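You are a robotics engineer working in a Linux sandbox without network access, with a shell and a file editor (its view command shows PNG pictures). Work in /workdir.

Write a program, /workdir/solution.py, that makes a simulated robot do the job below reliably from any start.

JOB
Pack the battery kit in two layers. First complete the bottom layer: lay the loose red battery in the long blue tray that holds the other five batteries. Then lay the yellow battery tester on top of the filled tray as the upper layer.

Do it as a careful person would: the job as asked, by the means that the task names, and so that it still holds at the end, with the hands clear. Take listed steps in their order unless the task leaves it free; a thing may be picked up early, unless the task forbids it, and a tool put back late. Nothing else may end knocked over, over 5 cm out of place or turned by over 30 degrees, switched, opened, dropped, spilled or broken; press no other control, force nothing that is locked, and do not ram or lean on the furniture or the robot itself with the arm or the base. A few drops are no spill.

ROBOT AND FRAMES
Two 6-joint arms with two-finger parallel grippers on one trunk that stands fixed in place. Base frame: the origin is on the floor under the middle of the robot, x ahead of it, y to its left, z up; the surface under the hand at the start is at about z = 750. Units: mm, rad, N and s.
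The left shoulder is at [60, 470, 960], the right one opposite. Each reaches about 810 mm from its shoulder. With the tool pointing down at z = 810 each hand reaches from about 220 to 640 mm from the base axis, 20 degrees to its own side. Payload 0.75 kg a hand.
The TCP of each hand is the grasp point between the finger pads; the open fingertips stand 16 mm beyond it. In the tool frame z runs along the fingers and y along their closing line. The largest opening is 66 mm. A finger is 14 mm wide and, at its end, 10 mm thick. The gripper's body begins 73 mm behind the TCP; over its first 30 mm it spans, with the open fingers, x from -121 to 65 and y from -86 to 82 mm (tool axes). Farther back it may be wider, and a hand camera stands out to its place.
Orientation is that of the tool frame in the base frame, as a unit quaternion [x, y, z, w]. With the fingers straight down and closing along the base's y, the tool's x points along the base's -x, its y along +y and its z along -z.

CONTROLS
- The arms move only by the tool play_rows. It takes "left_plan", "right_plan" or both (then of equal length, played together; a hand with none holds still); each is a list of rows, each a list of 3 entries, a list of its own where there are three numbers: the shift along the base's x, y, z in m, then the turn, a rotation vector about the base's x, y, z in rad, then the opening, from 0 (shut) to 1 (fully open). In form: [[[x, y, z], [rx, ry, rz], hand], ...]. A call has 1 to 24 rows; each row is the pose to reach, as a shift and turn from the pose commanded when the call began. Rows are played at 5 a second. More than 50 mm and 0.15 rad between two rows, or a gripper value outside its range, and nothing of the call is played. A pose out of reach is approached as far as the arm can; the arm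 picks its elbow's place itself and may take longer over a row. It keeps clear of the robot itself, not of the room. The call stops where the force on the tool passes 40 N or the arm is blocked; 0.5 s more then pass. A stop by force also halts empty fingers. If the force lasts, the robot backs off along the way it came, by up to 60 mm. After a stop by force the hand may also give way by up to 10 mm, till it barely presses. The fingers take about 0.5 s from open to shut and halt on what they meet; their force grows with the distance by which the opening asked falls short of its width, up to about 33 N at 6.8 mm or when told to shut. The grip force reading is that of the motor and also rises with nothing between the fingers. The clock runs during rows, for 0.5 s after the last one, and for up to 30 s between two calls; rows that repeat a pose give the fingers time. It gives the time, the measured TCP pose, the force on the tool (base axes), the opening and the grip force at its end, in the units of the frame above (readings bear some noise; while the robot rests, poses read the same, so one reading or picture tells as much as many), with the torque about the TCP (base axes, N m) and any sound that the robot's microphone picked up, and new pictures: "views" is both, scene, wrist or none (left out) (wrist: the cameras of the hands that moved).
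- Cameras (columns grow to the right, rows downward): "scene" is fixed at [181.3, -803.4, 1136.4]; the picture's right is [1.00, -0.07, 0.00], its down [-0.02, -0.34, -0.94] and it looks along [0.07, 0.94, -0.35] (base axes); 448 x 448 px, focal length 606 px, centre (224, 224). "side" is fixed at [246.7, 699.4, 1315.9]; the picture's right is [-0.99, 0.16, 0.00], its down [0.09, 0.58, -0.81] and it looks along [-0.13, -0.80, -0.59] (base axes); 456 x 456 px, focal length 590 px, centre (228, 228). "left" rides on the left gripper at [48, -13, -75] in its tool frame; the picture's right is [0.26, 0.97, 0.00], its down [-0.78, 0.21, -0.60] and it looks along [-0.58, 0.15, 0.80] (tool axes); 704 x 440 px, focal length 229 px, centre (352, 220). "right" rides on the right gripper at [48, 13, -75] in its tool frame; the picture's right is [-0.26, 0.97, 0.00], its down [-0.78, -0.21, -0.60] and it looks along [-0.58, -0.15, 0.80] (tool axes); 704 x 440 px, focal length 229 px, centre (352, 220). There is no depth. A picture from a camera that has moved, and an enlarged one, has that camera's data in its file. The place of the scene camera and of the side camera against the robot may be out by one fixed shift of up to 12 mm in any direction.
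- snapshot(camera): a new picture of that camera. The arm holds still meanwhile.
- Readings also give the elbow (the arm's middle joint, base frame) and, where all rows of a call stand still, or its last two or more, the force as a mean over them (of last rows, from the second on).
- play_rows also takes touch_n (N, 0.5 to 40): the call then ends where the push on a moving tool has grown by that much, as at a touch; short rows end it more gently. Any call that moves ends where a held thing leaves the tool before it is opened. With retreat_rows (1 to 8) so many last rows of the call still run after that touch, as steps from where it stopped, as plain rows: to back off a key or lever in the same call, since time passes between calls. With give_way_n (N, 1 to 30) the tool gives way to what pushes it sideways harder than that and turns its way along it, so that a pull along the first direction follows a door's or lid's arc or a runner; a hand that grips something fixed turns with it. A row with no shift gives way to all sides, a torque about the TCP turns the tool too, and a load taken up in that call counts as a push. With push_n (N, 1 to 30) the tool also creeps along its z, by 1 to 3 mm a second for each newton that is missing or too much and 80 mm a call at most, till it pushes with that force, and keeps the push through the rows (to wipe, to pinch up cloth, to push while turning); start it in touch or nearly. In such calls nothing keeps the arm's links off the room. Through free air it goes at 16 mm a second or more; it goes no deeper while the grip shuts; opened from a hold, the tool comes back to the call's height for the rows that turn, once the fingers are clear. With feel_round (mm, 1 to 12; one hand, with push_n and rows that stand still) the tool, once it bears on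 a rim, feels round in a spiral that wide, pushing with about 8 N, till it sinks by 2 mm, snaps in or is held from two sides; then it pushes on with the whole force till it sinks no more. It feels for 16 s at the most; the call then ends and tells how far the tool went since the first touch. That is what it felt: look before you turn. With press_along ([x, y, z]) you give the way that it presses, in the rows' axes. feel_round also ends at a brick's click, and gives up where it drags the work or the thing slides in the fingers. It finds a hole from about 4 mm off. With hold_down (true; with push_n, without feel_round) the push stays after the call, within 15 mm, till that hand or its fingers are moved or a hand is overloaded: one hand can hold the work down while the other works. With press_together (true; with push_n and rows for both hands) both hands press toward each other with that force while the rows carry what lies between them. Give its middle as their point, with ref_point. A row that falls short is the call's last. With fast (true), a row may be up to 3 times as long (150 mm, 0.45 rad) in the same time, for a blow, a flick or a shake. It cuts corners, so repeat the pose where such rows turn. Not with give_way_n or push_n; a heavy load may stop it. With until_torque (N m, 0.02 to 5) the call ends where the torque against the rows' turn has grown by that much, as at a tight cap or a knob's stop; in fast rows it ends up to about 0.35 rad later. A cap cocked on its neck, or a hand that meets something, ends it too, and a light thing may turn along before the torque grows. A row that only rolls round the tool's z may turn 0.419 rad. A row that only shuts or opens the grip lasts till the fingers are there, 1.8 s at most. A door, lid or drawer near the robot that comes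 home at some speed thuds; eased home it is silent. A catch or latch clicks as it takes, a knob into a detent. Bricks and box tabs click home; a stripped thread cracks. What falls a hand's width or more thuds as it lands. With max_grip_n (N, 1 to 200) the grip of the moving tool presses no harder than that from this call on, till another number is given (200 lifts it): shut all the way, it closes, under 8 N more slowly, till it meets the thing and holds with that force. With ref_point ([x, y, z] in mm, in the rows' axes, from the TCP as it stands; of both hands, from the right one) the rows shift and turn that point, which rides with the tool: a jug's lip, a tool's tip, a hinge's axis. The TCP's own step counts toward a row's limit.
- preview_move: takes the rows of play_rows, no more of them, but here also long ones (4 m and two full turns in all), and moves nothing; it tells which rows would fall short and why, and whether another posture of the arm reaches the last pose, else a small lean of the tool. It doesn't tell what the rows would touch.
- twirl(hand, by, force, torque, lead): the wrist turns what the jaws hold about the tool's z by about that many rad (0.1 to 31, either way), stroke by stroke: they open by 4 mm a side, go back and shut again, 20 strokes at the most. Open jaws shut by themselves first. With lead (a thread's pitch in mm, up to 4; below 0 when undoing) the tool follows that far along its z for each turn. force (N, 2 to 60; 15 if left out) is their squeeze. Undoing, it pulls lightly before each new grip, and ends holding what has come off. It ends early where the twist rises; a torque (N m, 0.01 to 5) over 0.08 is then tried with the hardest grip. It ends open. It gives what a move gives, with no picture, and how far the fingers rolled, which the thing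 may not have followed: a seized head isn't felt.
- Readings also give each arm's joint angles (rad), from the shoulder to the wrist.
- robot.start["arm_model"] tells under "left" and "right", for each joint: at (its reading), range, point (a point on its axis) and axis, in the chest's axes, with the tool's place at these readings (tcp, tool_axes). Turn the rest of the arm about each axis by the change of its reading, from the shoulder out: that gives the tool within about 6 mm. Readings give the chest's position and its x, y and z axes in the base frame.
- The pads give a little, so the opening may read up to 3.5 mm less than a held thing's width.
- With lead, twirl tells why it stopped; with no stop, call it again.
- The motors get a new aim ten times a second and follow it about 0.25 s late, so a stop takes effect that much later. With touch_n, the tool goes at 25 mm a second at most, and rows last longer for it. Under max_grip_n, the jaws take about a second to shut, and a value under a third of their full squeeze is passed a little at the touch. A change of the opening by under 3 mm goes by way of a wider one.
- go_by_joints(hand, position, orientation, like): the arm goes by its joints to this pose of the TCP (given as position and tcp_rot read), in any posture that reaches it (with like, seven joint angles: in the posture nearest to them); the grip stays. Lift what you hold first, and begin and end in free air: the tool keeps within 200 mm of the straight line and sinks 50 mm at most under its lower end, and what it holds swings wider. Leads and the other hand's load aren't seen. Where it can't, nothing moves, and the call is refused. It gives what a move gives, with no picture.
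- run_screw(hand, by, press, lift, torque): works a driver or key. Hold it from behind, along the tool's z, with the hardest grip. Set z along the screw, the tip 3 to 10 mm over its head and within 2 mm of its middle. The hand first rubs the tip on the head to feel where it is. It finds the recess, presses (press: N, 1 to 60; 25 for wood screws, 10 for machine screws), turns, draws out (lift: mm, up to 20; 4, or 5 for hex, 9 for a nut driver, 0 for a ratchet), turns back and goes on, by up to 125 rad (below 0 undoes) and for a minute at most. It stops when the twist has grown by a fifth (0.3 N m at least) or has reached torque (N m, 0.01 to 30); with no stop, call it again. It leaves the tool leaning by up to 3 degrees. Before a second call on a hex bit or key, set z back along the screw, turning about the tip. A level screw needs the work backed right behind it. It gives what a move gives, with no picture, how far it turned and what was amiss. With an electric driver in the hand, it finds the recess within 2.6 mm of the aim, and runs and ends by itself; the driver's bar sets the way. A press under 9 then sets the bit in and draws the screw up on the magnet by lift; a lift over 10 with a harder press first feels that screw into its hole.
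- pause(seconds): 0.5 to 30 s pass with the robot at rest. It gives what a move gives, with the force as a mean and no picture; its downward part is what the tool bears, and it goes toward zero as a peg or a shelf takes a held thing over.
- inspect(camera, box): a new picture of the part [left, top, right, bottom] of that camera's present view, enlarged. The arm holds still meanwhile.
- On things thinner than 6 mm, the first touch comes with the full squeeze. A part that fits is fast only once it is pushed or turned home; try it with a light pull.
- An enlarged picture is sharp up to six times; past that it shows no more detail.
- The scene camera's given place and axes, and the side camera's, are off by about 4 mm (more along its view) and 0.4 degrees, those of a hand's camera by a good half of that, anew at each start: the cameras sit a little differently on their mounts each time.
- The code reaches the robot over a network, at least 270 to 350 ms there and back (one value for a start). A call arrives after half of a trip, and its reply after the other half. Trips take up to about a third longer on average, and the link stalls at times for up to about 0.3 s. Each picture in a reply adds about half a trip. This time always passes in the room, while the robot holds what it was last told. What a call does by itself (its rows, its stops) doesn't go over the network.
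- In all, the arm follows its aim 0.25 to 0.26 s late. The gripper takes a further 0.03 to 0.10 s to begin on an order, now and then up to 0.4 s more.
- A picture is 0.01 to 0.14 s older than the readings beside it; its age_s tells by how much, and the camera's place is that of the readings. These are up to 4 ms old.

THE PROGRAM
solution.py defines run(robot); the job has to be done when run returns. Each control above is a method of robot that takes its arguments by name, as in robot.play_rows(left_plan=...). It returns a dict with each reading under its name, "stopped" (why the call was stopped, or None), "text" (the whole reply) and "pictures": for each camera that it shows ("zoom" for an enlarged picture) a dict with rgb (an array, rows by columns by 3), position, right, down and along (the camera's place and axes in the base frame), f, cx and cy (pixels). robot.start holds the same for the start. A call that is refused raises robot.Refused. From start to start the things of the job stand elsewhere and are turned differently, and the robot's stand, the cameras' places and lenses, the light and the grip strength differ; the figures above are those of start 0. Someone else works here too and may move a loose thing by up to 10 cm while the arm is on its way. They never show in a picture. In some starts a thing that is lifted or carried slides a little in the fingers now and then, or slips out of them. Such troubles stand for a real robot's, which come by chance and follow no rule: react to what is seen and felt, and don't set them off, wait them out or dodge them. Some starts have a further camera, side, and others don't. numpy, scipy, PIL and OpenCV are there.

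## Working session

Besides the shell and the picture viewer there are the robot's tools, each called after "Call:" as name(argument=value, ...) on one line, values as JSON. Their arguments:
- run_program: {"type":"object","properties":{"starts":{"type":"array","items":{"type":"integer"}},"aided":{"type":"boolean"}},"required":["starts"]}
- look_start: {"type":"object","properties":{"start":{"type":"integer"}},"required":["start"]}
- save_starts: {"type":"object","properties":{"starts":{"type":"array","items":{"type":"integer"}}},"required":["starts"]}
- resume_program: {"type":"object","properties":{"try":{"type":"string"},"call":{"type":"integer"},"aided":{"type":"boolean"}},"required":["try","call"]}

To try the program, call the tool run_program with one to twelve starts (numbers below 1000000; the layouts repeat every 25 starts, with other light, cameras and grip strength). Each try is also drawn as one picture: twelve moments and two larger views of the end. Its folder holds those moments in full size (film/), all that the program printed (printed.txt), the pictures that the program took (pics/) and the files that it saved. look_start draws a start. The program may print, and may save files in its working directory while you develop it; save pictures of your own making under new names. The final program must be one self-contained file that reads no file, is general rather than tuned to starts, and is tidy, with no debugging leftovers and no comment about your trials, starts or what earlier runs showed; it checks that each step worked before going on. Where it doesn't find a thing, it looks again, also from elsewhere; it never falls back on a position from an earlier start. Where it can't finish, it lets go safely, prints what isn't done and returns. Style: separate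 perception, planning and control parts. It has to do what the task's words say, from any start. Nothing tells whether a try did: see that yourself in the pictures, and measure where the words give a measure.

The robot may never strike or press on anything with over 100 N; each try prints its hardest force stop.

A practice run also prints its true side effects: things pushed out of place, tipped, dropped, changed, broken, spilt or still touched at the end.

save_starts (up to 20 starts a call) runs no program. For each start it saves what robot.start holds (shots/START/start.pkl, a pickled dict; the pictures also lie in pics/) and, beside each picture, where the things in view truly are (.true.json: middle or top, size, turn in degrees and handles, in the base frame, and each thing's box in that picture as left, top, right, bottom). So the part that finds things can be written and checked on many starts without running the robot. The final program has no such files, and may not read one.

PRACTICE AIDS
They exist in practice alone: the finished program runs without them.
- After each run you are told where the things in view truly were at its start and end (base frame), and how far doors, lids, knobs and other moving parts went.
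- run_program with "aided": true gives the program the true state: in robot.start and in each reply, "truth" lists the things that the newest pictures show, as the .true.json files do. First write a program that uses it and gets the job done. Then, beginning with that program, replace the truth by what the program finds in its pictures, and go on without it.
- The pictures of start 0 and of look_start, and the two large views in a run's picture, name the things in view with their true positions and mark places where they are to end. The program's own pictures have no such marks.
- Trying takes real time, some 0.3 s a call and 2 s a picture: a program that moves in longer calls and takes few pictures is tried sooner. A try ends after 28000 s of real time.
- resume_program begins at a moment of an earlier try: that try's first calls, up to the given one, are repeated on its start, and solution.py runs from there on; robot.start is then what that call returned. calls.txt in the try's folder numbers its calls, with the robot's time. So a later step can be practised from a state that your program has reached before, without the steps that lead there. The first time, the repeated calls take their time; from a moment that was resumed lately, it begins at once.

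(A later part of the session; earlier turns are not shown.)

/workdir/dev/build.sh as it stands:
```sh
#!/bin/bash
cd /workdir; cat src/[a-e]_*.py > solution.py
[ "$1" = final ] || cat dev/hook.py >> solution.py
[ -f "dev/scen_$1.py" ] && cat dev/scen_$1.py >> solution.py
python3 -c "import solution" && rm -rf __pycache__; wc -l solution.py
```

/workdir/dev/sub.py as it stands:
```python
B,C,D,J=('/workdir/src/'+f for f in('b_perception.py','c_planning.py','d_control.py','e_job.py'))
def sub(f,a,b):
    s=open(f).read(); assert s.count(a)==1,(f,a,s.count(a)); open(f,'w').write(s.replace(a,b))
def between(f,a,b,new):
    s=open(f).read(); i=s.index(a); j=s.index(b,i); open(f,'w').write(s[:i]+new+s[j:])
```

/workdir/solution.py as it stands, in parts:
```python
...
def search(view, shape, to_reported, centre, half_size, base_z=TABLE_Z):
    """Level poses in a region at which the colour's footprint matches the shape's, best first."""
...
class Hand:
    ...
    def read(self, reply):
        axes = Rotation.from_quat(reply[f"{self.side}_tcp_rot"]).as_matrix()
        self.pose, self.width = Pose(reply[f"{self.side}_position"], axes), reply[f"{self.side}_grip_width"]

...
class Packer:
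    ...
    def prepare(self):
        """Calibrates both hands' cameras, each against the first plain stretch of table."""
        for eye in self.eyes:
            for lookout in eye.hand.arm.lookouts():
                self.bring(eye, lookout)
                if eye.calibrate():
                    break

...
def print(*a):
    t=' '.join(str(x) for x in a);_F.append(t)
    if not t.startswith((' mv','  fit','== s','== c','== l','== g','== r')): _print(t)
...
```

Call:
run_program(starts=[127,130,132,135,138,141])

```text
start 127: the program ran to its end; ended at 206 s after 103 calls; force stops 0; side effects: none; picture: runs/018_start127/film.png
truly, at the start (base frame, mm): rechargeable battery middle [269.0, -253.0, 757.0], turned -41.0 degrees; battery tray top [347.0, 52.0, 753.0], turned 24.0 degrees; battery tester middle [374.0, 198.0, 763.0], turned -63.0 degrees; battery tray middle [347.0, 52.0, 760.0], turned 24.0 degrees; battery tester button middle [337.0, 179.0, 778.0], slid to -0.0 (shut 0.0, open 2.0); red game controller right stick middle [571.0, -231.0, 801.0], turned to 0.0 degrees (shut -22.0, open 22.0); red game controller direction pad middle [569.0, -179.0, 794.0], slid to -0.0 (shut 0.0, open 2.0); rechargeable battery middle [361.0, 51.0, 761.0], turned 30.0 degrees; rechargeable battery middle [321.0, 44.0, 761.0], turned 7.0 degrees; red game controller left stick middle [593.0, -153.0, 796.0], turned to 0.0 degrees (shut -22.0, open 22.0); rechargeable battery middle [414.0, 80.0, 761.0], turned 48.0 degrees; red game controller middle [557.0, -205.0, 771.0], turned -90.0 degrees; rechargeable battery middle [293.0, 24.0, 761.0], turned 28.0 degrees; rechargeable battery middle [272.0, 25.0, 761.0], turned 26.0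 degrees; clone button middle [610.0, -100.0, 811.0], slid to -0.0 (shut 0.0, open 2.0); marker pen middle [525.0, -40.0, 759.0], turned -102.0 degrees
truly, at the end (base frame, mm): rechargeable battery middle [388.0, 67.0, 761.0], turned -148.0 degrees; battery tray top [348.0, 53.0, 753.0], turned 25.0 degrees; battery tester middle [347.0, 53.0, 781.0], turned -66.0 degrees; battery tray middle [348.0, 53.0, 760.0], turned 25.0 degrees; sponge middle [518.0, -375.0, 766.0]; usb stick middle [498.0, 230.0, 754.0], turned -74.0 degrees; mug middle [560.0, -505.0, 797.0], turned -150.0 degrees; red game controller right stick middle [571.0, -231.0, 801.0], turned to 0.0 degrees (shut -22.0, open 22.0); print button middle [632.0, -396.0, 803.0], slid to -0.0 (shut 0.0, open 2.0); rechargeable battery middle [419.0, 84.0, 761.0], turned 46.0 degrees; battery tester button middle [309.0, 36.0, 795.0], slid to -0.0 (shut 0.0, open 2.0); red game controller middle [557.0, -205.0, 771.0], turned -90.0 degrees; red game controller direction pad middle [569.0, -179.0, 794.0], slid to -0.0 (shut 0.0, open 2.0); battery charger middle [590.0, 230.0, 763.0], turned -96.0 degrees; rechargeable battery middle [361.0, 52.0, 761.0], turned 29.0 degrees; rechargeable battery middle [322.0, 45.0, 761.0], turned 6.0 degrees
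truly, parts that move: battery tester button slides from 0 (shut) to 2 (open) mm: -0 at the start, -0 to -0 on the way, -0 at the end; red game controller right stick turns from -22 (shut) to 22 (open) degrees: 0 at the start, 0 to 0 on the way, 0 at the end; red game controller direction pad slides from 0 (shut) to 2 (open) mm: -0 at the start, -0 to -0 on the way, -0 at the end; red game controller left stick turns from -22 (shut) to 22 (open) degrees: 0 at the start, 0 to 0 on the way, 0 at the end; clone button slides from 0 (shut) to 2 (open) mm: -0 at the start, -0 to -0 on the way, -0 at the end; print button slides from 0 (shut) to 2 (open) mm: -0 at the start, -0 to -0 on the way, -0 at the end; duplicator power switch turns from -9 (shut) to 9 (open) degrees: -9 at the start, -9 to -9 on the way, -9 at the end
== packed battery True [42.4 -3.3 11.6] -83 [ 0.6 -0. ]
== packed tester True [-0.9  0.7 17.8] 179 [-0.7  0.5]
The kit is packed.

start 130: the program ran to its end; ended at 264 s after 138 calls; force stops 0; side effects: none; picture: runs/018_start130/film.png
truly, at the start (base frame, mm): rechargeable battery middle [385.0, -246.0, 757.0], turned 77.0 degrees; battery tray top [357.0, -6.0, 753.0], turned 51.0 degrees; battery tester middle [390.0, 237.0, 763.0], turned -21.0 degrees; battery tray middle [357.0, -6.0, 760.0], turned 51.0 degrees; battery tester button middle [375.0, 198.0, 778.0], slid to -0.0 (shut 0.0, open 2.0); rechargeable battery middle [322.0, -56.0, 761.0], turned 55.0 degrees; rechargeable battery middle [303.0, -64.0, 761.0], turned 53.0 degrees; rechargeable battery middle [404.0, 50.0, 761.0], turned 75.0 degrees; rechargeable battery middle [338.0, -25.0, 761.0], turned 34.0 degrees; rechargeable battery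 middle [370.0, -1.0, 761.0], turned 57.0 degrees; red game controller right stick middle [621.0, -181.0, 801.0], turned to 0.0 degrees (shut -22.0, open 22.0); red game controller direction pad middle [619.0, -129.0, 794.0], slid to -0.0 (shut 0.0, open 2.0); sponge middle [568.0, -325.0, 766.0]; red game controller middle [607.0, -155.0, 771.0], turned -90.0 degrees; red game controller left stick middle [643.0, -103.0, 796.0], turned to 0.0 degrees (shut -22.0, open 22.0); usb stick middle [548.0, 280.0, 754.0], turned -74.0 degrees
truly, at the end (base frame, mm): rechargeable battery middle [388.0, 25.0, 761.0], turned 55.0 degrees; battery tray top [358.0, -5.0, 753.0], turned 51.0 degrees; battery tester middle [358.0, -7.0, 781.0], turned -39.0 degrees; battery tray middle [358.0, -5.0, 760.0], turned 51.0 degrees; sponge middle [568.0, -325.0, 766.0]; usb stick middle [548.0, 280.0, 754.0], turned -74.0 degrees; rechargeable battery middle [302.0, -65.0, 761.0], turned 58.0 degrees; battery tester button middle [331.0, -39.0, 795.0], slid to -0.0 (shut 0.0, open 2.0); rechargeable battery middle [321.0, -57.0, 761.0], turned 60.0 degrees; mug middle [610.0, -455.0, 797.0], turned -150.0 degrees; rechargeable battery middle [338.0, -25.0, 761.0], turned 34.0 degrees; lid middle [670.0, -555.0, 960.0], turned -90.0 degrees; rechargeable battery middle [406.0, 52.0, 761.0], turned 74.0 degrees; red game controller right stick middle [621.0, -181.0, 801.0], turned to 0.0 degrees (shut -22.0, open 22.0); battery charger middle [640.0, 280.0, 763.0], turned -96.0 degrees; print button middle [682.0, -346.0, 803.0], slid to -0.0 (shut 0.0, open 2.0)
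truly, parts that move: battery tester button slides from 0 (shut) to 2 (open) mm: -0 at the start, -0 to -0 on the way, -0 at the end; red game controller right stick turns from -22 (shut) to 22 (open) degrees: 0 at the start, 0 to 0 on the way, 0 at the end; red game controller direction pad slides from 0 (shut) to 2 (open) mm: -0 at the start, -0 to -0 on the way, -0 at the end; red game controller left stick turns from -22 (shut) to 22 (open) degrees: 0 at the start, 0 to 0 on the way, 0 at the end; print button slides from 0 (shut) to 2 (open) mm: -0 at the start, -0 to -0 on the way, -0 at the end; clone button slides from 0 (shut) to 2 (open) mm: -0 at the start, -0 to -0 on the way, -0 at the end; duplicator power switch turns from -9 (shut) to 9 (open) degrees: -9 at the start, -9 to -9 on the way, -9 at the end
== packed battery True [42.3 -4.5  9. ] 94 [-0.7 -0. ]
   !! 90 stopped in row 9 (left hand): the held thing left the tool; the commanded p 
Starting over: the tester has slipped out of the fingers.
== packed tester True [-1.6 -0.3 18.3] 180 [-0.7  0.3]
The kit is packed.

start 132: the program ran to its end; ended at 244 s after 121 calls; force stops 0; side effects: none; picture: runs/018_start132/film.png
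truly, at the start (base frame, mm): rechargeable battery middle [333.0, -267.0, 757.0], turned -150.0 degrees; battery tray top [430.0, -96.0, 753.0], turned 83.0 degrees; battery tester middle [381.0, 204.0, 763.0], turned -54.0 degrees; battery tray middle [430.0, -96.0, 760.0], turned 83.0 degrees; battery tester button middle [347.0, 179.0, 778.0], slid to -0.0 (shut 0.0, open 2.0); rechargeable battery middle [441.0, -24.0, 761.0], turned 107.0 degrees; rechargeable battery middle [414.0, -174.0, 761.0], turned 85.0 degrees; rechargeable battery middle [426.0, -157.0, 761.0], turned 87.0 degrees; rechargeable battery middle [438.0, -85.0, 761.0], turned 89.0 degrees; rechargeable battery middle [424.0, -122.0, 761.0], turned 66.0 degrees; marker pen middle [525.0, 10.0, 759.0], turned -102.0 degrees; red game controller right stick middle [571.0, -181.0, 801.0], turned to 0.0 degrees (shut -22.0, open 22.0); red game controller direction pad middle [569.0, -129.0, 794.0], slid to -0.0 (shut 0.0, open 2.0); solid state drive middle [550.0, 135.0, 753.0], turned -104.0 degrees; duplicator power switch middle [614.0, 51.0, 810.0], turned to -9.0 degrees (shut -9.0, open 9.0); red game controller home button middle [580.0, -155.0, 791.0], slid to -0.0 (shut 0.0, open 2.0)
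truly, at the end (base frame, mm): rechargeable battery middle [440.0, -58.0, 761.0], turned 93.0 degrees; battery tray top [430.0, -96.0, 753.0], turned 83.0 degrees; battery tester middle [436.0, -96.0, 781.0], turned 170.0 degrees; battery tray middle [430.0, -96.0, 760.0], turned 83.0 degrees; sponge middle [518.0, -325.0, 766.0]; rechargeable battery middle [414.0, -174.0, 761.0], turned 85.0 degrees; rechargeable battery middle [426.0, -161.0, 761.0], turned 85.0 degrees; usb stick middle [498.0, 280.0, 754.0], turned -74.0 degrees; mug middle [560.0, -455.0, 797.0], turned -150.0 degrees; rechargeable battery middle [424.0, -123.0, 761.0], turned 66.0 degrees; lid middle [620.0, -555.0, 960.0], turned -90.0 degrees; print button middle [632.0, -346.0, 803.0], slid to -0.0 (shut 0.0, open 2.0); red game controller right stick middle [571.0, -181.0, 801.0], turned to 0.0 degrees (shut -22.0, open 22.0); red game controller button 2 middle [591.0, -218.0, 789.0], slid to -0.0 (shut 0.0, open 2.0); rechargeable battery middle [438.0, -87.0, 761.0], turned 89.0 degrees; battery charger middle [590.0, 280.0, 763.0], turned -96.0 degrees
truly, parts that move: battery tester button slides from 0 (shut) to 2 (open) mm: -0 at the start, -0 to -0 on the way, -0 at the end; red game controller right stick turns from -22 (shut) to 22 (open) degrees: 0 at the start, 0 to 0 on the way, 0 at the end; red game controller direction pad slides from 0 (shut) to 2 (open) mm: -0 at the start, -0 to -0 on the way, -0 at the end; duplicator power switch turns from -9 (shut) to 9 (open) degrees: -9 at the start, -9 to -9 on the way, -9 at the end; red game controller home button slides from 0 (shut) to 2 (open) mm: -0 at the start, -0 to -0 on the way, -0 at the end; red game controller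 button 2 slides from 0 (shut) to 2 (open) mm: -0 at the start, -0 to -0 on the way, -0 at the end; print button slides from 0 (shut) to 2 (open) mm: -0 at the start, -0 to -0 on the way, -0 at the end; red game controller left stick turns from -22 (shut) to 22 (open) degrees: 0 at the start, 0 to 0 on the way, 0 at the end
== packed battery True [39.7 -5.9 11.5] 100 [ 0.6 -0. ]
Starting over: the tester is no longer seen where it was.
== packed tester True [ 0.3 -4.1 18.2] -3 [ 0.6 -0.7]
The kit is packed.

start 135: the program ran to its end; ended at 269 s after 142 calls; force stops 0; side effects: none; picture: runs/018_start135/film.png
truly, at the start (base frame, mm): rechargeable battery middle [297.0, -246.0, 757.0], turned 68.0 degrees; battery tray top [385.0, -92.0, 753.0], turned 112.0 degrees; battery tester middle [294.0, 267.0, 763.0], turned -179.0 degrees; battery tray middle [385.0, -92.0, 760.0], turned 112.0 degrees; rechargeable battery middle [409.0, -168.0, 761.0], turned 114.0 degrees; rechargeable battery middle [411.0, -147.0, 761.0], turned 116.0 degrees; rechargeable battery middle [392.0, -118.0, 761.0], turned 95.0 degrees; rechargeable battery middle [387.0, -78.0, 761.0], turned 118.0 degrees; rechargeable battery middle [359.0, -24.0, 761.0], turned 136.0 degrees; red game controller right stick middle [571.0, -231.0, 801.0], turned to 0.0 degrees (shut -22.0, open 22.0); red game controller direction pad middle [569.0, -179.0, 794.0], slid to -0.0 (shut 0.0, open 2.0); battery tester button middle [293.0, 309.0, 778.0], slid to -0.0 (shut 0.0, open 2.0); red game controller middle [557.0, -205.0, 771.0], turned -90.0 degrees; red game controller left stick middle [593.0, -153.0, 796.0], turned to 0.0 degrees (shut -22.0, open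 22.0); usb stick middle [498.0, 230.0, 754.0], turned -74.0 degrees; sponge middle [518.0, -375.0, 766.0]
truly, at the end (base frame, mm): rechargeable battery middle [374.0, -52.0, 761.0], turned 123.0 degrees; battery tray top [385.0, -92.0, 753.0], turned 112.0 degrees; battery tester middle [382.0, -89.0, 780.0], turned -157.0 degrees; battery tray middle [385.0, -92.0, 760.0], turned 112.0 degrees; sponge middle [518.0, -375.0, 766.0]; rechargeable battery middle [409.0, -168.0, 761.0], turned 114.0 degrees; rechargeable battery middle [411.0, -147.0, 761.0], turned 116.0 degrees; usb stick middle [498.0, 230.0, 754.0], turned -74.0 degrees; rechargeable battery middle [392.0, -119.0, 761.0], turned 96.0 degrees; mug middle [560.0, -505.0, 797.0], turned -150.0 degrees; red game controller button 3 middle [580.0, -257.0, 791.0], slid to -0.0 (shut 0.0, open 2.0); red game controller button 2 middle [591.0, -268.0, 789.0], slid to -0.0 (shut 0.0, open 2.0); print button middle [632.0, -396.0, 803.0], slid to -0.0 (shut 0.0, open 2.0); battery tester button middle [366.0, -50.0, 795.0], slid to -0.0 (shut 0.0, open 2.0); lid middle [620.0, -605.0, 960.0], turned -90.0 degrees; rechargeable battery middle [387.0, -80.0, 761.0], turned 118.0 degrees
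truly, parts that move: red game controller right stick turns from -22 (shut) to 22 (open) degrees: 0 at the start, 0 to 0 on the way, 0 at the end; red game controller direction pad slides from 0 (shut) to 2 (open) mm: -0 at the start, -0 to -0 on the way, -0 at the end; battery tester button slides from 0 (shut) to 2 (open) mm: -0 at the start, -0 to -0 on the way, -0 at the end; red game controller left stick turns from -22 (shut) to 22 (open) degrees: 0 at the start, 0 to 0 on the way, 0 at the end; clone button slides from 0 (shut) to 2 (open) mm: -0 at the start, -0 to -0 on the way, -0 at the end; print button slides from 0 (shut) to 2 (open) mm: -0 at the start, -0 to -0 on the way, -0 at the end; red game controller button 3 slides from 0 (shut) to 2 (open) mm: -0 at the start, -0 to -0 on the way, -0 at the end; red game controller button 2 slides from 0 (shut) to 2 (open) mm: -0 at the start, -0 to -0 on the way, -0 at the end
== packed battery True [42.5 -6.5  8.7] 101 [ 0.4 -0. ]
   !! 71 stopped in row 9 (left hand): the held thing left the tool; the commanded p 
Starting over: the tester has slipped out of the fingers.
   !! 95 stopped in row 15 (left hand): the held thing left the tool; the commanded  
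Starting over: the tester has slipped out of the fingers.
== packed tester True [ 4.4  1.8 17.7] 1 [-0.2 -0.2]
The kit is packed.

start 138: the program ran to its end; ended at 179 s after 98 calls; force stops 0; side effects: none; picture: runs/018_start138/film.png
truly, at the start (base frame, mm): rechargeable battery middle [480.0, -195.0, 757.0], turned 66.0 degrees; battery tray top [382.0, -87.0, 753.0], turned 86.0 degrees; battery tester middle [416.0, 183.0, 763.0], turned 132.0 degrees; battery tray middle [382.0, -87.0, 760.0], turned 86.0 degrees; battery tester button middle [447.0, 211.0, 778.0], slid to -0.0 (shut 0.0, open 2.0); rechargeable battery middle [370.0, -165.0, 761.0], turned 88.0 degrees; rechargeable battery middle [389.0, -14.0, 761.0], turned 110.0 degrees; rechargeable battery middle [381.0, -148.0, 761.0], turned 90.0 degrees; rechargeable battery middle [377.0, -114.0, 761.0], turned 69.0 degrees; rechargeable battery middle [390.0, -76.0, 761.0], turned 92.0 degrees; red game controller right stick middle [621.0, -231.0, 801.0], turned to 0.0 degrees (shut -22.0, open 22.0); usb stick middle [548.0, 230.0, 754.0], turned -74.0 degrees; sponge middle [568.0, -375.0, 766.0]; red game controller direction pad middle [619.0, -179.0, 794.0], slid to -0.0 (shut 0.0, open 2.0); red game controller middle [607.0, -205.0, 771.0], turned -90.0 degrees; solid state drive middle [600.0, 85.0, 753.0], turned -104.0 degrees
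truly, at the end (base frame, mm): rechargeable battery middle [390.0, -47.0, 761.0], turned 96.0 degrees; battery tray top [382.0, -87.0, 753.0], turned 86.0 degrees; battery tester middle [381.0, -85.0, 780.0], turned -4.0 degrees; battery tray middle [382.0, -87.0, 760.0], turned 86.0 degrees; rechargeable battery middle [370.0, -165.0, 761.0], turned 88.0 degrees; battery tester button middle [379.0, -127.0, 795.0], slid to -0.0 (shut 0.0, open 2.0); rechargeable battery middle [382.0, -148.0, 761.0], turned 90.0 degrees; sponge middle [568.0, -375.0, 766.0]; rechargeable battery middle [377.0, -114.0, 761.0], turned 69.0 degrees; usb stick middle [548.0, 230.0, 754.0], turned -74.0 degrees; rechargeable battery middle [390.0, -77.0, 761.0], turned 94.0 degrees; mug middle [610.0, -505.0, 797.0], turned -150.0 degrees; red game controller right stick middle [621.0, -231.0, 801.0], turned to 0.0 degrees (shut -22.0, open 22.0); red game controller direction pad middle [619.0, -179.0, 794.0], slid to -0.0 (shut 0.0, open 2.0); red game controller middle [607.0, -205.0, 771.0], turned -90.0 degrees; print button middle [682.0, -396.0, 803.0], slid to -0.0 (shut 0.0, open 2.0)
truly, parts that move: battery tester button slides from 0 (shut) to 2 (open) mm: -0 at the start, -0 to -0 on the way, -0 at the end; red game controller right stick turns from -22 (shut) to 22 (open) degrees: 0 at the start, 0 to 0 on the way, 0 at the end; red game controller direction pad slides from 0 (shut) to 2 (open) mm: -0 at the start, -0 to -0 on the way, -0 at the end; red game controller left stick turns from -22 (shut) to 22 (open) degrees: 0 at the start, 0 to 0 on the way, 0 at the end; print button slides from 0 (shut) to 2 (open) mm: -0 at the start, -0 to -0 on the way, -0 at the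 end; duplicator power switch turns from -9 (shut) to 9 (open) degrees: -9 at the start, -9 to -9 on the way, -9 at the end; clone button slides from 0 (shut) to 2 (open) mm: -0 at the start, -0 to -0 on the way, -0 at the end; red game controller home button slides from 0 (shut) to 2 (open) mm: -0 at the start, -0 to -0 on the way, -0 at the end
== packed battery False [-102.  -106.6    5.1] 69 [0. 0.]
== packed battery True [40.5 -6.3 10.5] 101 [ 0.7 -0. ]
== packed tester True [ 1.6  2.6 17.9] -180 [-0.3  0.9]
The kit is packed.

start 141: the program ran to its end; ended at 206 s after 109 calls; force stops 0; side effects: none; picture: runs/018_start141/film.png
truly, at the start (base frame, mm): rechargeable battery middle [425.0, -279.0, 757.0], turned -31.0 degrees; battery tray top [409.0, -33.0, 753.0], turned -72.0 degrees; battery tester middle [433.0, 275.0, 763.0], turned -175.0 degrees; battery tray middle [409.0, -33.0, 760.0], turned -72.0 degrees; sponge middle [518.0, -325.0, 766.0]; red game controller right stick middle [571.0, -181.0, 801.0], turned to 0.0 degrees (shut -22.0, open 22.0); red game controller button 3 middle [580.0, -207.0, 791.0], slid to -0.0 (shut 0.0, open 2.0); rechargeable battery middle [430.0, -103.0, 761.0], turned -48.0 degrees; red game controller button 2 middle [591.0, -218.0, 789.0], slid to -0.0 (shut 0.0, open 2.0); red game controller button 4 middle [591.0, -196.0, 789.0], slid to -0.0 (shut 0.0, open 2.0); red game controller home button middle [580.0, -155.0, 791.0], slid to -0.0 (shut 0.0, open 2.0); red game controller direction pad middle [569.0, -129.0, 794.0], slid to -0.0 (shut 0.0, open 2.0); red game controller button 1 middle [602.0, -207.0, 787.0], slid to -0.0 (shut 0.0, open 2.0); red game controller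 middle [557.0, -155.0, 771.0], turned -90.0 degrees; red game controller right shoulder button middle [614.0, -204.0, 773.0], slid to -0.0 (shut 0.0, open 2.0); rechargeable battery middle [406.0, -46.0, 761.0], turned -66.0 degrees
truly, at the end (base frame, mm): rechargeable battery middle [416.0, -71.0, 761.0], turned -67.0 degrees; battery tray top [409.0, -33.0, 753.0], turned -72.0 degrees; battery tester middle [409.0, -33.0, 780.0], turned -161.0 degrees; battery tray middle [409.0, -33.0, 760.0], turned -72.0 degrees; sponge middle [518.0, -325.0, 766.0]; usb stick middle [498.0, 280.0, 754.0], turned -74.0 degrees; mug middle [560.0, -455.0, 797.0], turned -150.0 degrees; lid middle [620.0, -555.0, 960.0], turned -90.0 degrees; rechargeable battery middle [430.0, -103.0, 761.0], turned -48.0 degrees; print button middle [632.0, -346.0, 803.0], slid to -0.0 (shut 0.0, open 2.0); red game controller button 3 middle [580.0, -207.0, 791.0], slid to -0.0 (shut 0.0, open 2.0); red game controller right stick middle [571.0, -181.0, 801.0], turned to 0.0 degrees (shut -22.0, open 22.0); battery charger middle [590.0, 280.0, 763.0], turned -96.0 degrees; red game controller button 2 middle [591.0, -218.0, 789.0], slid to -0.0 (shut 0.0, open 2.0); water bottle middle [620.0, -555.0, 856.0], turned -90.0 degrees; red game controller button 4 middle [591.0, -196.0, 789.0], slid to -0.0 (shut 0.0, open 2.0)
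truly, parts that move: red game controller right stick turns from -22 (shut) to 22 (open) degrees: 0 at the start, 0 to 0 on the way, 0 at the end; red game controller button 3 slides from 0 (shut) to 2 (open) mm: -0 at the start, -0 to -0 on the way, -0 at the end; red game controller button 2 slides from 0 (shut) to 2 (open) mm: -0 at the start, -0 to -0 on the way, -0 at the end; red game controller button 4 slides from 0 (shut) to 2 (open) mm: -0 at the start, -0 to -0 on the way, -0 at the end; red game controller home button slides from 0 (shut) to 2 (open) mm: -0 at the start, -0 to -0 on the way, -0 at the end; red game controller direction pad slides from 0 (shut) to 2 (open) mm: -0 at the start, -0 to -0 on the way, -0 at the end; red game controller button 1 slides from 0 (shut) to 2 (open) mm: -0 at the start, -0 to -0 on the way, -0 at the end; red game controller right shoulder button slides from 0 (shut) to 2 (open) mm: -0 at the start, -0 to -0 on the way, -0 at the end
== packed battery True [-39.7  18.4  12.4] 95 [0.3 0. ]
== packed tester True [ 0.1  0.3 17.6] 0 [-0.1 -0.3]
The kit is packed.
```

```bash
cd /workdir/dev && python3 t_cells.py 018 | sed 's/np.float64//g'; grep choose_grip ../runs/018_start127/log.txt | head -2; sed -n "/shut_on/,/packed battery/p" ../runs/018_start127/log.txt | head -24 | sed 's/  */ /g;s/ w \[.*//' | cut -c1-135
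```

```text
018_start127 [42.  -6.  10.7] 100 {'orange': (-24.6)} moved {'orange': (-1.2)} red [45.    4.54]
018_start130 [41.  -6.  10.7] 95 {'yellow': (75.4)} moved {'yellow': (2.0)} red [ 42.41 -11.4 ]
018_start132 [42.  -6.  10.7] 100 {'yellow': (76.8), 'blue': (14.5), 'orange': (-29.0)} moved {'yellow': (0.2), 'blue': (-2.6), 'orange': (0.0)} red [ 41.2  -13.02]
018_start135 [42.  -6.  10.7] 100 {'yellow': (75.8), 'orange': (-29.1)} moved {'yellow': (0.9), 'orange': (0.3)} red [ 43.8  -13.59]
018_start138 [42.  -6.  10.7] 100 {'yellow': (77.0), 'blue': (15.5), 'orange': (-29.6)} moved {'yellow': (0.5), 'blue': (-3.3), 'orange': (0.3)} red [ 41.89 -13.6 ]
018_start141 [-41.    6.   10.7] 95 {'yellow': (-75.6), 'orange': (28.6)} moved {'yellow': (-0.5), 'orange': (-0.1)} red [-39.34  10.63]
== choose_grip battery -> ('right', (6, 0, 0), 0, -8, 0) 
== choose_grip battery -> ('right', (6, 0, 0), 0, -8, 0) 
== shut_on -> 13.0
 mv c33 t61.5 r [ 272.6 -245.1 826.1] err [ 0.2 -0.3 -0.6] rot [ 0.1 -0.1 -0.1] F [-1.1, -0.1, -9.7] w 13.0 
 fit#13 c34 battery z2.2 sup 0.95 lk 0.7 vis 0.53 str 0.7 t [ 9.1 -0. 14.3] yaw -179.7 tilt [-6.2 -0. ] dz 0.0
 mv c36 t69.2 r [399.9 39.2 831.4] err [3. 1.7 4.7] rot [-2.6 -0.5 -0.6] F [-16.1, -24.4, 0.0] w 13.0 
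 fit#14 c37 battery z1.0 sup 0.94 lk 0.7 vis 0.52 str 0.4 t [ 9.1 -0.2 14.1] yaw -179.6 tilt [-6.1 -0. ] dz 0.0
 fit#15 c37 tray z1.0 sup 1.00 lk 1.0 vis 0.64 str 1.0 t [346. 62.9 750. ] yaw 17.2 tilt [-0. 0.] dz -1.1
 mv c38 t72.3 r [386.8 66.3 831.8] err [ 1.4 -2. -0.9] rot [-0.7 -0. -0.1] F [-15.1, -23.8, 0.6] w 13.0 
 fit#16 c39 battery z1.0 sup 0.94 lk 0.7 vis 0.51 str 0.5 t [ 9.4 0.2 13.6] yaw 179.9 tilt [-4.9 0. ] dz 0.0
 fit#17 c39 tray z1.0 sup 0.98 lk 1.0 vis 0.65 str 0.7 t [342.6 60.8 750. ] yaw 17.2 tilt [-0.1 0. ] dz -1.0
 mv c40 t75.6 r [386.5 63.4 802.5] err [1.6 2.4 5.5] rot [ 1. -0.1 -0.5] F [2.8, 4.5, 5.6] w 13.0 
 mv c41 t77.8 r [386.5 63.4 802.5] err [-0.2 -0.4 -3.7] rot [-0.3 0.2 -0.1] F [5.1, 6.7, 3.7] w 13.0 
 fit#18 c42 battery z1.0 sup 0.94 lk 0.8 vis 0.52 str 0.6 t [ 9.1 -0.2 14.1] yaw -179.8 tilt [-6.1 -0. ] dz -0.0
 fit#19 c42 tray z1.0 sup 0.94 lk 1.0 vis 0.55 str 0.8 t [343.5 59.8 750. ] yaw 17.3 tilt [-0. 0.1] dz -0.9
 mv c43 t81.0 r [385.8 63. 790.2] err [ 0. -0.4 1.4] rot [-0.1 0.1 -0.1] F [-7.1, -10.2, 3.9] w 13.0 
 mv c44 t83.7 r [387.5 62.4 776.2] err [-1. 1.4 2. ] rot [ 0.1 -0.3 0.4] F [0.1, 1.9, 4.7] w 13.0 T
 mv c45 t85.8 r [386.8 63.5 776.2] err [-0.7 -0.7 -1.7] rot [-0.2 0.1 0.2] F [-7.1, -8.9, 5.3] w 13.0 T
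== lower -> -1.7 13.0
 mv c48 t91.8 r [387.1 64. 849.2] err [ 1.8 1.5 -5.8] rot [-0.1 0.1 0. ] F [4.6, 7.4, -6.9] w 16.8 
 mv c49 t93.9 r [388.9 65.5 849.2] err [1.4 1.9 3.4] rot [ 1.1 -0.8 -0.2] F [14.4, 22.2, -3.9] w 16.8 
== release -> 16.8
 mv c51 t103.2 r [329.1 38.7 881.8] err [0.2 1.7 4.9] rot [-5.3 3.5 0.4] F [15.6, 29.2, 0.5] w 16.8 
 fit#20 c54 tray z2.1 sup 1.00 lk 1.0 vis 0.90 str 0.4 t [348.6 55.2 750. ] yaw 17.8 tilt [ 0. -0.] dz -0.9
== gap [-8. -6. 10.7] 85
 fit#21 c56 battery z4.6 sup 0.96 lk 0.1 vis 1.00 str 1.9 t [387.8 72.2 759.5] yaw 114.3 tilt [-1.1 0. ] dz -1.0
```

View /workdir/pics/a.png

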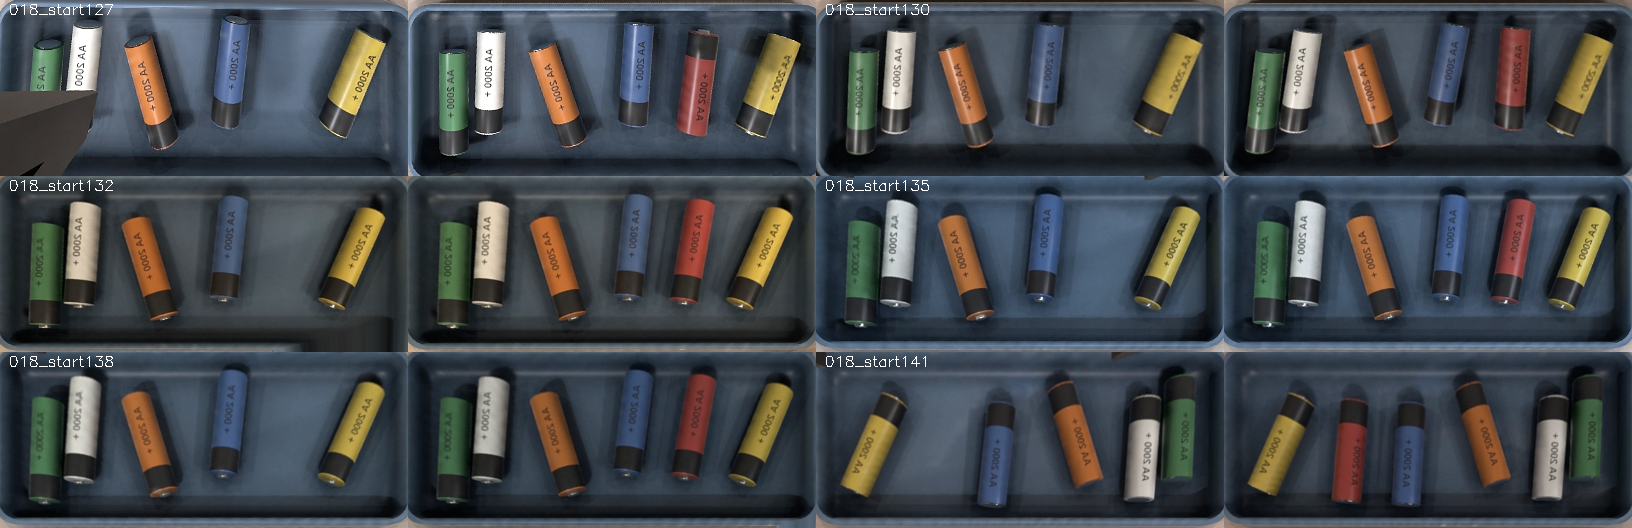

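```bash
cd /workdir/dev && python3 - <<'EOF'
from sub import *
sub(J,'''"""Calibrates both hands' cameras, each against the first plain stretch of table."""''','''"""Calibrates each hand's camera; at another lookout if its fingertips don't stand out at the first."""''')
EOF
cd .. && dev/build.sh final && cp solution.py dev/final_v1.py && (python3 -m pyflakes solution.py 2>&1 | head); awk 'length>120{print FNR": "length}' solution.py
python3 - <<'EOF'
import re,ast,collections
s=open('/workdir/solution.py').read()
words=collections.Counter(re.findall(r'[A-Za-z_]\w*',re.sub(r'""".*?"""|#[^\n]*','',s,flags=re.S)))
t=ast.parse(s);names=set()
for n in ast.walk(t):
    if isinstance(n,(ast.FunctionDef,ast.ClassDef)): names.add(n.name)
    if isinstance(n,ast.Name) and isinstance(n.ctx,ast.Store): names.add(n.id)
    if isinstance(n,ast.Attribute) and isinstance(n.ctx,ast.Store): names.add(n.attr)
    if isinstance(n,ast.arg): names.add(n.arg)
print('once:',[n for n in names if words[n]==1])
print([l.strip()[:100] for l in s.split('\n') if re.search(r'open\(|truth|pickle|trial\b|debug|earlier|print\(',l)])
EOF
```

```text
1360 solution.py
python3.13: No module named pyflakes
once: ['__matmul__', 'run']
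['def misfit(trial):', 'moved = view.project(prior.stepped(trial).in_view(view).apply(points))', 'print(f"The {shape.name} is drawn clear first.")', 'print(f"While letting go: {trouble}.")', 'print(f"Starting over: {trouble}.")', 'print(f"Stopped: {trouble}.")', 'print("Not done: " + "; ".join(text for _, _, text in to_do) + "." if to_do else "The kit is packed.']
```

Call:
run_program(starts=[20,21,22,23,24])

```text
start 20: the program ran to its end; ended at 208 s after 109 calls; force stops 0; side effects: none; picture: runs/019_start20/film.png
truly, at the start (base frame, mm): rechargeable battery middle [481.0, -160.0, 757.0], turned 22.0 degrees; battery tray top [349.0, -102.0, 753.0], turned -59.0 degrees; battery tester middle [399.0, 135.0, 763.0], turned 109.0 degrees; battery tray middle [349.0, -102.0, 760.0], turned -59.0 degrees; rechargeable battery middle [385.0, -165.0, 761.0], turned -35.0 degrees; battery tester button middle [439.0, 149.0, 778.0], slid to -0.0 (shut 0.0, open 2.0); rechargeable battery middle [349.0, -116.0, 761.0], turned -53.0 degrees; rechargeable battery middle [314.0, -31.0, 761.0], turned -57.0 degrees; rechargeable battery middle [338.0, -77.0, 761.0], turned -76.0 degrees; rechargeable battery middle [314.0, -52.0, 761.0], turned -55.0 degrees; red game controller direction pad middle [619.0, -229.0, 794.0], slid to -0.0 (shut 0.0, open 2.0); red game controller right stick middle [621.0, -281.0, 801.0], turned to 0.0 degrees (shut -22.0, open 22.0); usb stick middle [548.0, 180.0, 754.0], turned -74.0 degrees; red game controller middle [607.0, -255.0, 771.0], turned -90.0 degrees; marker pen middle [575.0, -90.0, 759.0], turned -102.0 degrees; red game controller left stick middle [643.0, -203.0, 796.0], turned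 to 0.0 degrees (shut -22.0, open 22.0)
truly, at the end (base frame, mm): rechargeable battery middle [366.0, -140.0, 761.0], turned -49.0 degrees; battery tray top [349.0, -102.0, 753.0], turned -59.0 degrees; battery tester middle [349.0, -102.0, 781.0], turned 31.0 degrees; battery tray middle [349.0, -102.0, 760.0], turned -59.0 degrees; battery tester button middle [371.0, -137.0, 796.0], slid to -0.0 (shut 0.0, open 2.0); rechargeable battery middle [386.0, -167.0, 761.0], turned -37.0 degrees; rechargeable battery middle [348.0, -115.0, 761.0], turned -54.0 degrees; sponge middle [568.0, -425.0, 766.0]; rechargeable battery middle [338.0, -77.0, 761.0], turned -76.0 degrees; red game controller right stick middle [621.0, -281.0, 801.0], turned to 0.0 degrees (shut -22.0, open 22.0); rechargeable battery middle [314.0, -51.0, 761.0], turned -55.0 degrees; usb stick middle [548.0, 180.0, 754.0], turned -74.0 degrees; red game controller direction pad middle [619.0, -229.0, 794.0], slid to -0.0 (shut 0.0, open 2.0); red game controller middle [607.0, -255.0, 771.0], turned -90.0 degrees; mug middle [610.0, -555.0, 797.0], turned -150.0 degrees; rechargeable battery middle [314.0, -31.0, 761.0], turned -57.0 degrees
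truly, parts that move: battery tester button slides from 0 (shut) to 2 (open) mm: -0 at the start, -0 to -0 on the way, -0 at the end; red game controller direction pad slides from 0 (shut) to 2 (open) mm: -0 at the start, -0 to -0 on the way, -0 at the end; red game controller right stick turns from -22 (shut) to 22 (open) degrees: 0 at the start, 0 to 0 on the way, 0 at the end; red game controller left stick turns from -22 (shut) to 22 (open) degrees: 0 at the start, 0 to 0 on the way, 0 at the end; clone button slides from 0 (shut) to 2 (open) mm: -0 at the start, -0 to -0 on the way, -0 at the end; duplicator power switch turns from -9 (shut) to 9 (open) degrees: -9 at the start, -9 to -9 on the way, -9 at the end; red game controller home button slides from 0 (shut) to 2 (open) mm: -0 at the start, -0 to -0 on the way, -0 at the end; red game controller button 3 slides from 0 (shut) to 2 (open) mm: -0 at the start, -0 to -0 on the way, -0 at the end
The kit is packed.

start 21: the program ran to its end; ended at 218 s after 116 calls; force stops 0; side effects: none; picture: runs/019_start21/film.png
truly, at the start (base frame, mm): rechargeable battery middle [233.0, -278.0, 757.0], turned -111.0 degrees; battery tray top [295.0, -50.0, 753.0], turned -3.0 degrees; battery tester middle [288.0, 146.0, 763.0], turned -47.0 degrees; battery tray middle [295.0, -50.0, 760.0], turned -3.0 degrees; red game controller right stick middle [521.0, -281.0, 801.0], turned to 0.0 degrees (shut -22.0, open 22.0); red game controller button 3 middle [530.0, -307.0, 791.0], slid to -0.0 (shut 0.0, open 2.0); red game controller button 2 middle [541.0, -318.0, 789.0], slid to -0.0 (shut 0.0, open 2.0); red game controller button 4 middle [541.0, -296.0, 789.0], slid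 to -0.0 (shut 0.0, open 2.0); red game controller button 1 middle [551.0, -307.0, 787.0], slid to -0.0 (shut 0.0, open 2.0); red game controller direction pad middle [519.0, -229.0, 794.0], slid to -0.0 (shut 0.0, open 2.0); red game controller middle [507.0, -255.0, 771.0], turned -90.0 degrees; sponge middle [468.0, -425.0, 766.0]; battery tester button middle [257.0, 117.0, 778.0], slid to -0.0 (shut 0.0, open 2.0); red game controller left stick middle [543.0, -203.0, 796.0], turned to 0.0 degrees (shut -22.0, open 22.0); red game controller right shoulder button middle [564.0, -304.0, 773.0], slid to -0.0 (shut 0.0, open 2.0); print button middle [582.0, -446.0, 803.0], slid to -0.0 (shut 0.0, open 2.0)
truly, at the end (base frame, mm): rechargeable battery middle [334.0, -56.0, 761.0], turned 7.0 degrees; battery tray top [295.0, -50.0, 753.0], turned -3.0 degrees; battery tester middle [297.0, -50.0, 780.0], turned 87.0 degrees; battery tray middle [295.0, -50.0, 760.0], turned -3.0 degrees; sponge middle [468.0, -425.0, 766.0]; red game controller right stick middle [521.0, -281.0, 801.0], turned to 0.0 degrees (shut -22.0, open 22.0); red game controller direction pad middle [519.0, -229.0, 794.0], slid to -0.0 (shut 0.0, open 2.0); red game controller middle [507.0, -255.0, 771.0], turned -90.0 degrees; usb stick middle [448.0, 180.0, 754.0], turned -74.0 degrees; mug middle [510.0, -555.0, 797.0], turned -150.0 degrees; print button middle [582.0, -446.0, 803.0], slid to -0.0 (shut 0.0, open 2.0); red game controller right shoulder button middle [564.0, -304.0, 773.0], slid to -0.0 (shut 0.0, open 2.0); red game controller left stick middle [543.0, -203.0, 796.0], turned to 0.0 degrees (shut -22.0, open 22.0); battery tester button middle [339.0, -53.0, 795.0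], slid to -0.0 (shut 0.0, open 2.0); battery charger middle [540.0, 180.0, 763.0], turned -96.0 degrees; red game controller left shoulder button middle [564.0, -206.0, 773.0], slid to -0.0 (shut 0.0, open 2.0)
truly, parts that move: red game controller right stick turns from -22 (shut) to 22 (open) degrees: 0 at the start, 0 to 0 on the way, 0 at the end; red game controller button 3 slides from 0 (shut) to 2 (open) mm: -0 at the start, -0 to -0 on the way, -0 at the end; red game controller button 2 slides from 0 (shut) to 2 (open) mm: -0 at the start, -0 to -0 on the way, -0 at the end; red game controller button 4 slides from 0 (shut) to 2 (open) mm: -0 at the start, -0 to -0 on the way, -0 at the end; red game controller button 1 slides from 0 (shut) to 2 (open) mm: -0 at the start, -0 to -0 on the way, -0 at the end; red game controller direction pad slides from 0 (shut) to 2 (open) mm: -0 at the start, -0 to -0 on the way, -0 at the end; battery tester button slides from 0 (shut) to 2 (open) mm: -0 at the start, -0 to -0 on the way, -0 at the end; red game controller left stick turns from -22 (shut) to 22 (open) degrees: 0 at the start, 0 to 0 on the way, 0 at the end
The kit is packed.

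start 22: the program ran to its end; ended at 334 s after 174 calls; force stops 0; side effects: none; picture: runs/019_start22/film.png
truly, at the start (base frame, mm): rechargeable battery middle [460.0, -258.0, 757.0], turned -95.0 degrees; battery tray top [422.0, -80.0, 753.0], turned -166.0 degrees; battery tester middle [422.0, 155.0, 763.0], turned 115.0 degrees; battery tray middle [422.0, -80.0, 760.0], turned -166.0 degrees; battery tester button middle [460.0, 173.0, 778.0], slid to -0.0 (shut 0.0, open 2.0); rechargeable battery middle [351.0, -96.0, 761.0], turned -142.0 degrees; rechargeable battery middle [409.0, -76.0, 761.0], turned -160.0 degrees; rechargeable battery middle [449.0, -77.0, 761.0], turned 177.0 degrees; rechargeable battery middle [480.0, -62.0, 761.0], turned -162.0 degrees; rechargeable battery middle [500.0, -67.0, 761.0], turned -164.0 degrees; usb stick middle [548.0, 230.0, 754.0], turned -74.0 degrees; solid state drive middle [600.0, 85.0, 753.0], turned -104.0 degrees; marker pen middle [575.0, -40.0, 759.0], turned -102.0 degrees; duplicator power switch middle [664.0, 1.0, 810.0], turned to -9.0 degrees (shut -9.0, open 9.0); red game controller direction pad middle [619.0, -179.0, 794.0], slid to -0.0 (shut 0.0, open 2.0); red game controller right stick middle [621.0, -231.0, 801.0], turned to 0.0 degrees (shut -22.0, open 22.0)
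truly, at the end (base frame, mm): rechargeable battery middle [380.0, -85.0, 761.0], turned 23.0 degrees; battery tray top [422.0, -80.0, 753.0], turned -166.0 degrees; battery tester middle [422.0, -81.0, 781.0], turned 104.0 degrees; battery tray middle [422.0, -80.0, 760.0], turned -166.0 degrees; sponge middle [568.0, -375.0, 766.0]; rechargeable battery middle [348.0, -97.0, 761.0], turned -142.0 degrees; usb stick middle [548.0, 230.0, 754.0], turned -74.0 degrees; rechargeable battery middle [409.0, -76.0, 761.0], turned -159.0 degrees; battery tester button middle [463.0, -71.0, 795.0], slid to -0.0 (shut 0.0, open 2.0); mug middle [610.0, -505.0, 797.0], turned -150.0 degrees; red game controller right stick middle [621.0, -231.0, 801.0], turned to 0.0 degrees (shut -22.0, open 22.0); rechargeable battery middle [449.0, -77.0, 761.0], turned 177.0 degrees; red game controller button 2 middle [641.0, -268.0, 789.0], slid to -0.0 (shut 0.0, open 2.0); red game controller middle [607.0, -205.0, 771.0], turned -90.0 degrees; red game controller direction pad middle [619.0, -179.0, 794.0], slid to -0.0 (shut 0.0, open 2.0); red game controller button 1 middle [651.0, -257.0, 787.0], slid to -0.0 (shut 0.0, open 2.0)
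truly, parts that move: battery tester button slides from 0 (shut) to 2 (open) mm: -0 at the start, -0 to -0 on the way, -0 at the end; duplicator power switch turns from -9 (shut) to 9 (open) degrees: -9 at the start, -9 to -9 on the way, -9 at the end; red game controller direction pad slides from 0 (shut) to 2 (open) mm: -0 at the start, -0 to -0 on the way, -0 at the end; red game controller right stick turns from -22 (shut) to 22 (open) degrees: 0 at the start, 0 to 0 on the way, 0 at the end; red game controller left stick turns from -22 (shut) to 22 (open) degrees: 0 at the start, 0 to 0 on the way, 0 at the end; red game controller button 2 slides from 0 (shut) to 2 (open) mm: -0 at the start, -0 to -0 on the way, -0 at the end; red game controller button 1 slides from 0 (shut) to 2 (open) mm: -0 at the start, -0 to -0 on the way, -0 at the end; clone button slides from 0 (shut) to 2 (open) mm: -0 at the start, -0 to -0 on the way, -0 at the end
Starting over: the tester has slipped out of the fingers.
Starting over: the tester has slipped out of the fingers.
Starting over: the right hand is better placed for the tester.
The kit is packed.

start 23: the program ran to its end; ended at 221 s after 119 calls; force stops 0; side effects: none; picture: runs/019_start23/film.png
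truly, at the start (base frame, mm): rechargeable battery middle [366.0, -134.0, 757.0], turned -108.0 degrees; battery tray top [395.0, 20.0, 753.0], turned 149.0 degrees; battery tester middle [387.0, 203.0, 763.0], turned 120.0 degrees; battery tray middle [395.0, 20.0, 760.0], turned 149.0 degrees; rechargeable battery middle [459.0, -26.0, 761.0], turned 151.0 degrees; rechargeable battery middle [449.0, -9.0, 761.0], turned 153.0 degrees; rechargeable battery middle [416.0, 3.0, 761.0], turned 132.0 degrees; rechargeable battery middle [388.0, 32.0, 761.0], turned 155.0 degrees; rechargeable battery middle [334.0, 59.0, 761.0], turned 173.0 degrees; battery tester button middle [423.0, 224.0, 778.0], slid to -0.0 (shut 0.0, open 2.0); red game controller direction pad middle [619.0, -129.0, 794.0], slid to -0.0 (shut 0.0, open 2.0); red game controller right stick middle [621.0, -181.0, 801.0], turned to 0.0 degrees (shut -22.0, open 22.0); red game controller middle [607.0, -155.0, 771.0], turned -90.0 degrees; red game controller left stick middle [643.0, -103.0, 796.0], turned to 0.0 degrees (shut -22.0, open 22.0); marker pen middle [575.0, 10.0, 759.0], turned -102.0 degrees; red game controller button 2 middle [641.0, -218.0, 789.0], slid to -0.0 (shut 0.0, open 2.0)
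truly, at the end (base frame, mm): rechargeable battery middle [358.0, 37.0, 761.0], turned -26.0 degrees; battery tray top [395.0, 20.0, 753.0], turned 149.0 degrees; battery tester middle [397.0, 18.0, 781.0], turned 58.0 degrees; battery tray middle [395.0, 20.0, 760.0], turned 149.0 degrees; sponge middle [568.0, -325.0, 766.0]; mug middle [610.0, -455.0, 797.0], turned -150.0 degrees; rechargeable battery middle [332.0, 60.0, 761.0], turned 170.0 degrees; lid middle [670.0, -555.0, 960.0], turned -90.0 degrees; red game controller right stick middle [621.0, -181.0, 801.0], turned to 0.0 degrees (shut -22.0, open 22.0); rechargeable battery middle [392.0, 31.0, 761.0], turned 153.0 degrees; red game controller button 2 middle [641.0, -218.0, 789.0], slid to -0.0 (shut 0.0, open 2.0); print button middle [682.0, -346.0, 803.0], slid to -0.0 (shut 0.0, open 2.0)
truly, parts that move: battery tester button slides from 0 (shut) to 2 (open) mm: -0 at the start, -0 to -0 on the way, -0 at the end; red game controller direction pad slides from 0 (shut) to 2 (open) mm: -0 at the start, -0 to -0 on the way, -0 at the end; red game controller right stick turns from -22 (shut) to 22 (open) degrees: 0 at the start, 0 to 0 on the way, 0 at the end; red game controller left stick turns from -22 (shut) to 22 (open) degrees: 0 at the start, 0 to 0 on the way, 0 at the end; red game controller button 2 slides from 0 (shut) to 2 (open) mm: -0 at the start, -0 to -0 on the way, -0 at the end; print button slides from 0 (shut) to 2 (open) mm: -0 at the start, -0 to -0 on the way, -0 at the end; duplicator power switch turns from -9 (shut) to 9 (open) degrees: -9 at the start, -9 to -9 on the way, -9 at the end; clone button slides from 0 (shut) to 2 (open) mm: -0 at the start, -0 to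 -0 on the way, -0 at the end
Starting over: the tester is no longer seen where it was.
The kit is packed.

start 24: the program ran to its end; ended at 199 s after 108 calls; force stops 0; side effects: none; picture: runs/019_start24/film.png
truly, at the start (base frame, mm): rechargeable battery middle [326.0, -231.0, 757.0], turned -67.0 degrees; battery tray top [358.0, 22.0, 753.0], turned 36.0 degrees; battery tester middle [384.0, 208.0, 763.0], turned 152.0 degrees; battery tray middle [358.0, 22.0, 760.0], turned 36.0 degrees; battery tester button middle [404.0, 245.0, 778.0], slid to -0.0 (shut 0.0, open 2.0); rechargeable battery middle [418.0, 64.0, 761.0], turned 60.0 degrees; rechargeable battery middle [372.0, 24.0, 761.0], turned 42.0 degrees; rechargeable battery middle [334.0, 9.0, 761.0], turned 19.0 degrees; usb stick middle [498.0, 280.0, 754.0], turned -74.0 degrees; solid state drive middle [550.0, 135.0, 753.0], turned -104.0 degrees; rechargeable battery middle [311.0, -17.0, 761.0], turned 40.0 degrees; rechargeable battery middle [291.0, -20.0, 761.0], turned 38.0 degrees; marker pen middle [525.0, 10.0, 759.0], turned -102.0 degrees; duplicator power switch middle [614.0, 51.0, 810.0], turned to -9.0 degrees (shut -9.0, open 9.0); battery charger middle [590.0, 280.0, 763.0], turned -96.0 degrees; red game controller direction pad middle [569.0, -129.0, 794.0], slid to -0.0 (shut 0.0, open 2.0)
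truly, at the end (base frame, mm): rechargeable battery middle [394.0, 42.0, 761.0], turned 41.0 degrees; battery tray top [358.0, 22.0, 753.0], turned 36.0 degrees; battery tester middle [359.0, 24.0, 780.0], turned 127.0 degrees; battery tray middle [358.0, 22.0, 760.0], turned 36.0 degrees; sponge middle [518.0, -325.0, 766.0]; mug middle [560.0, -455.0, 797.0], turned -150.0 degrees; lid middle [620.0, -555.0, 960.0], turned -90.0 degrees; print button middle [632.0, -346.0, 803.0], slid to -0.0 (shut 0.0, open 2.0); red game controller right stick middle [571.0, -181.0, 801.0], turned to 0.0 degrees (shut -22.0, open 22.0); battery charger middle [590.0, 280.0, 763.0], turned -96.0 degrees; battery tester button middle [392.0, 50.0, 795.0], slid to -0.0 (shut 0.0, open 2.0); water bottle middle [620.0, -555.0, 856.0], turned -90.0 degrees; rechargeable battery middle [419.0, 65.0, 761.0], turned 59.0 degrees; red game controller middle [557.0, -155.0, 771.0], turned -90.0 degrees; red game controller direction pad middle [569.0, -129.0, 794.0], slid to -0.0 (shut 0.0, open 2.0); rechargeable battery middle [291.0, -20.0, 761.0], turned 38.0 degrees
truly, parts that move: battery tester button slides from 0 (shut) to 2 (open) mm: -0 at the start, -0 to -0 on the way, -0 at the end; duplicator power switch turns from -9 (shut) to 9 (open) degrees: -9 at the start, -9 to -9 on the way, -9 at the end; red game controller direction pad slides from 0 (shut) to 2 (open) mm: -0 at the start, -0 to -0 on the way, -0 at the end; red game controller right stick turns from -22 (shut) to 22 (open) degrees: 0 at the start, 0 to 0 on the way, 0 at the end; red game controller left stick turns from -22 (shut) to 22 (open) degrees: 0 at the start, 0 to 0 on the way, 0 at the end;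 print button slides from 0 (shut) to 2 (open) mm: -0 at the start, -0 to -0 on the way, -0 at the end; clone button slides from 0 (shut) to 2 (open) mm: -0 at the start, -0 to -0 on the way, -0 at the end; red game controller home button slides from 0 (shut) to 2 (open) mm: -0 at the start, -0 to -0 on the way, -0 at the end
The kit is packed.
```

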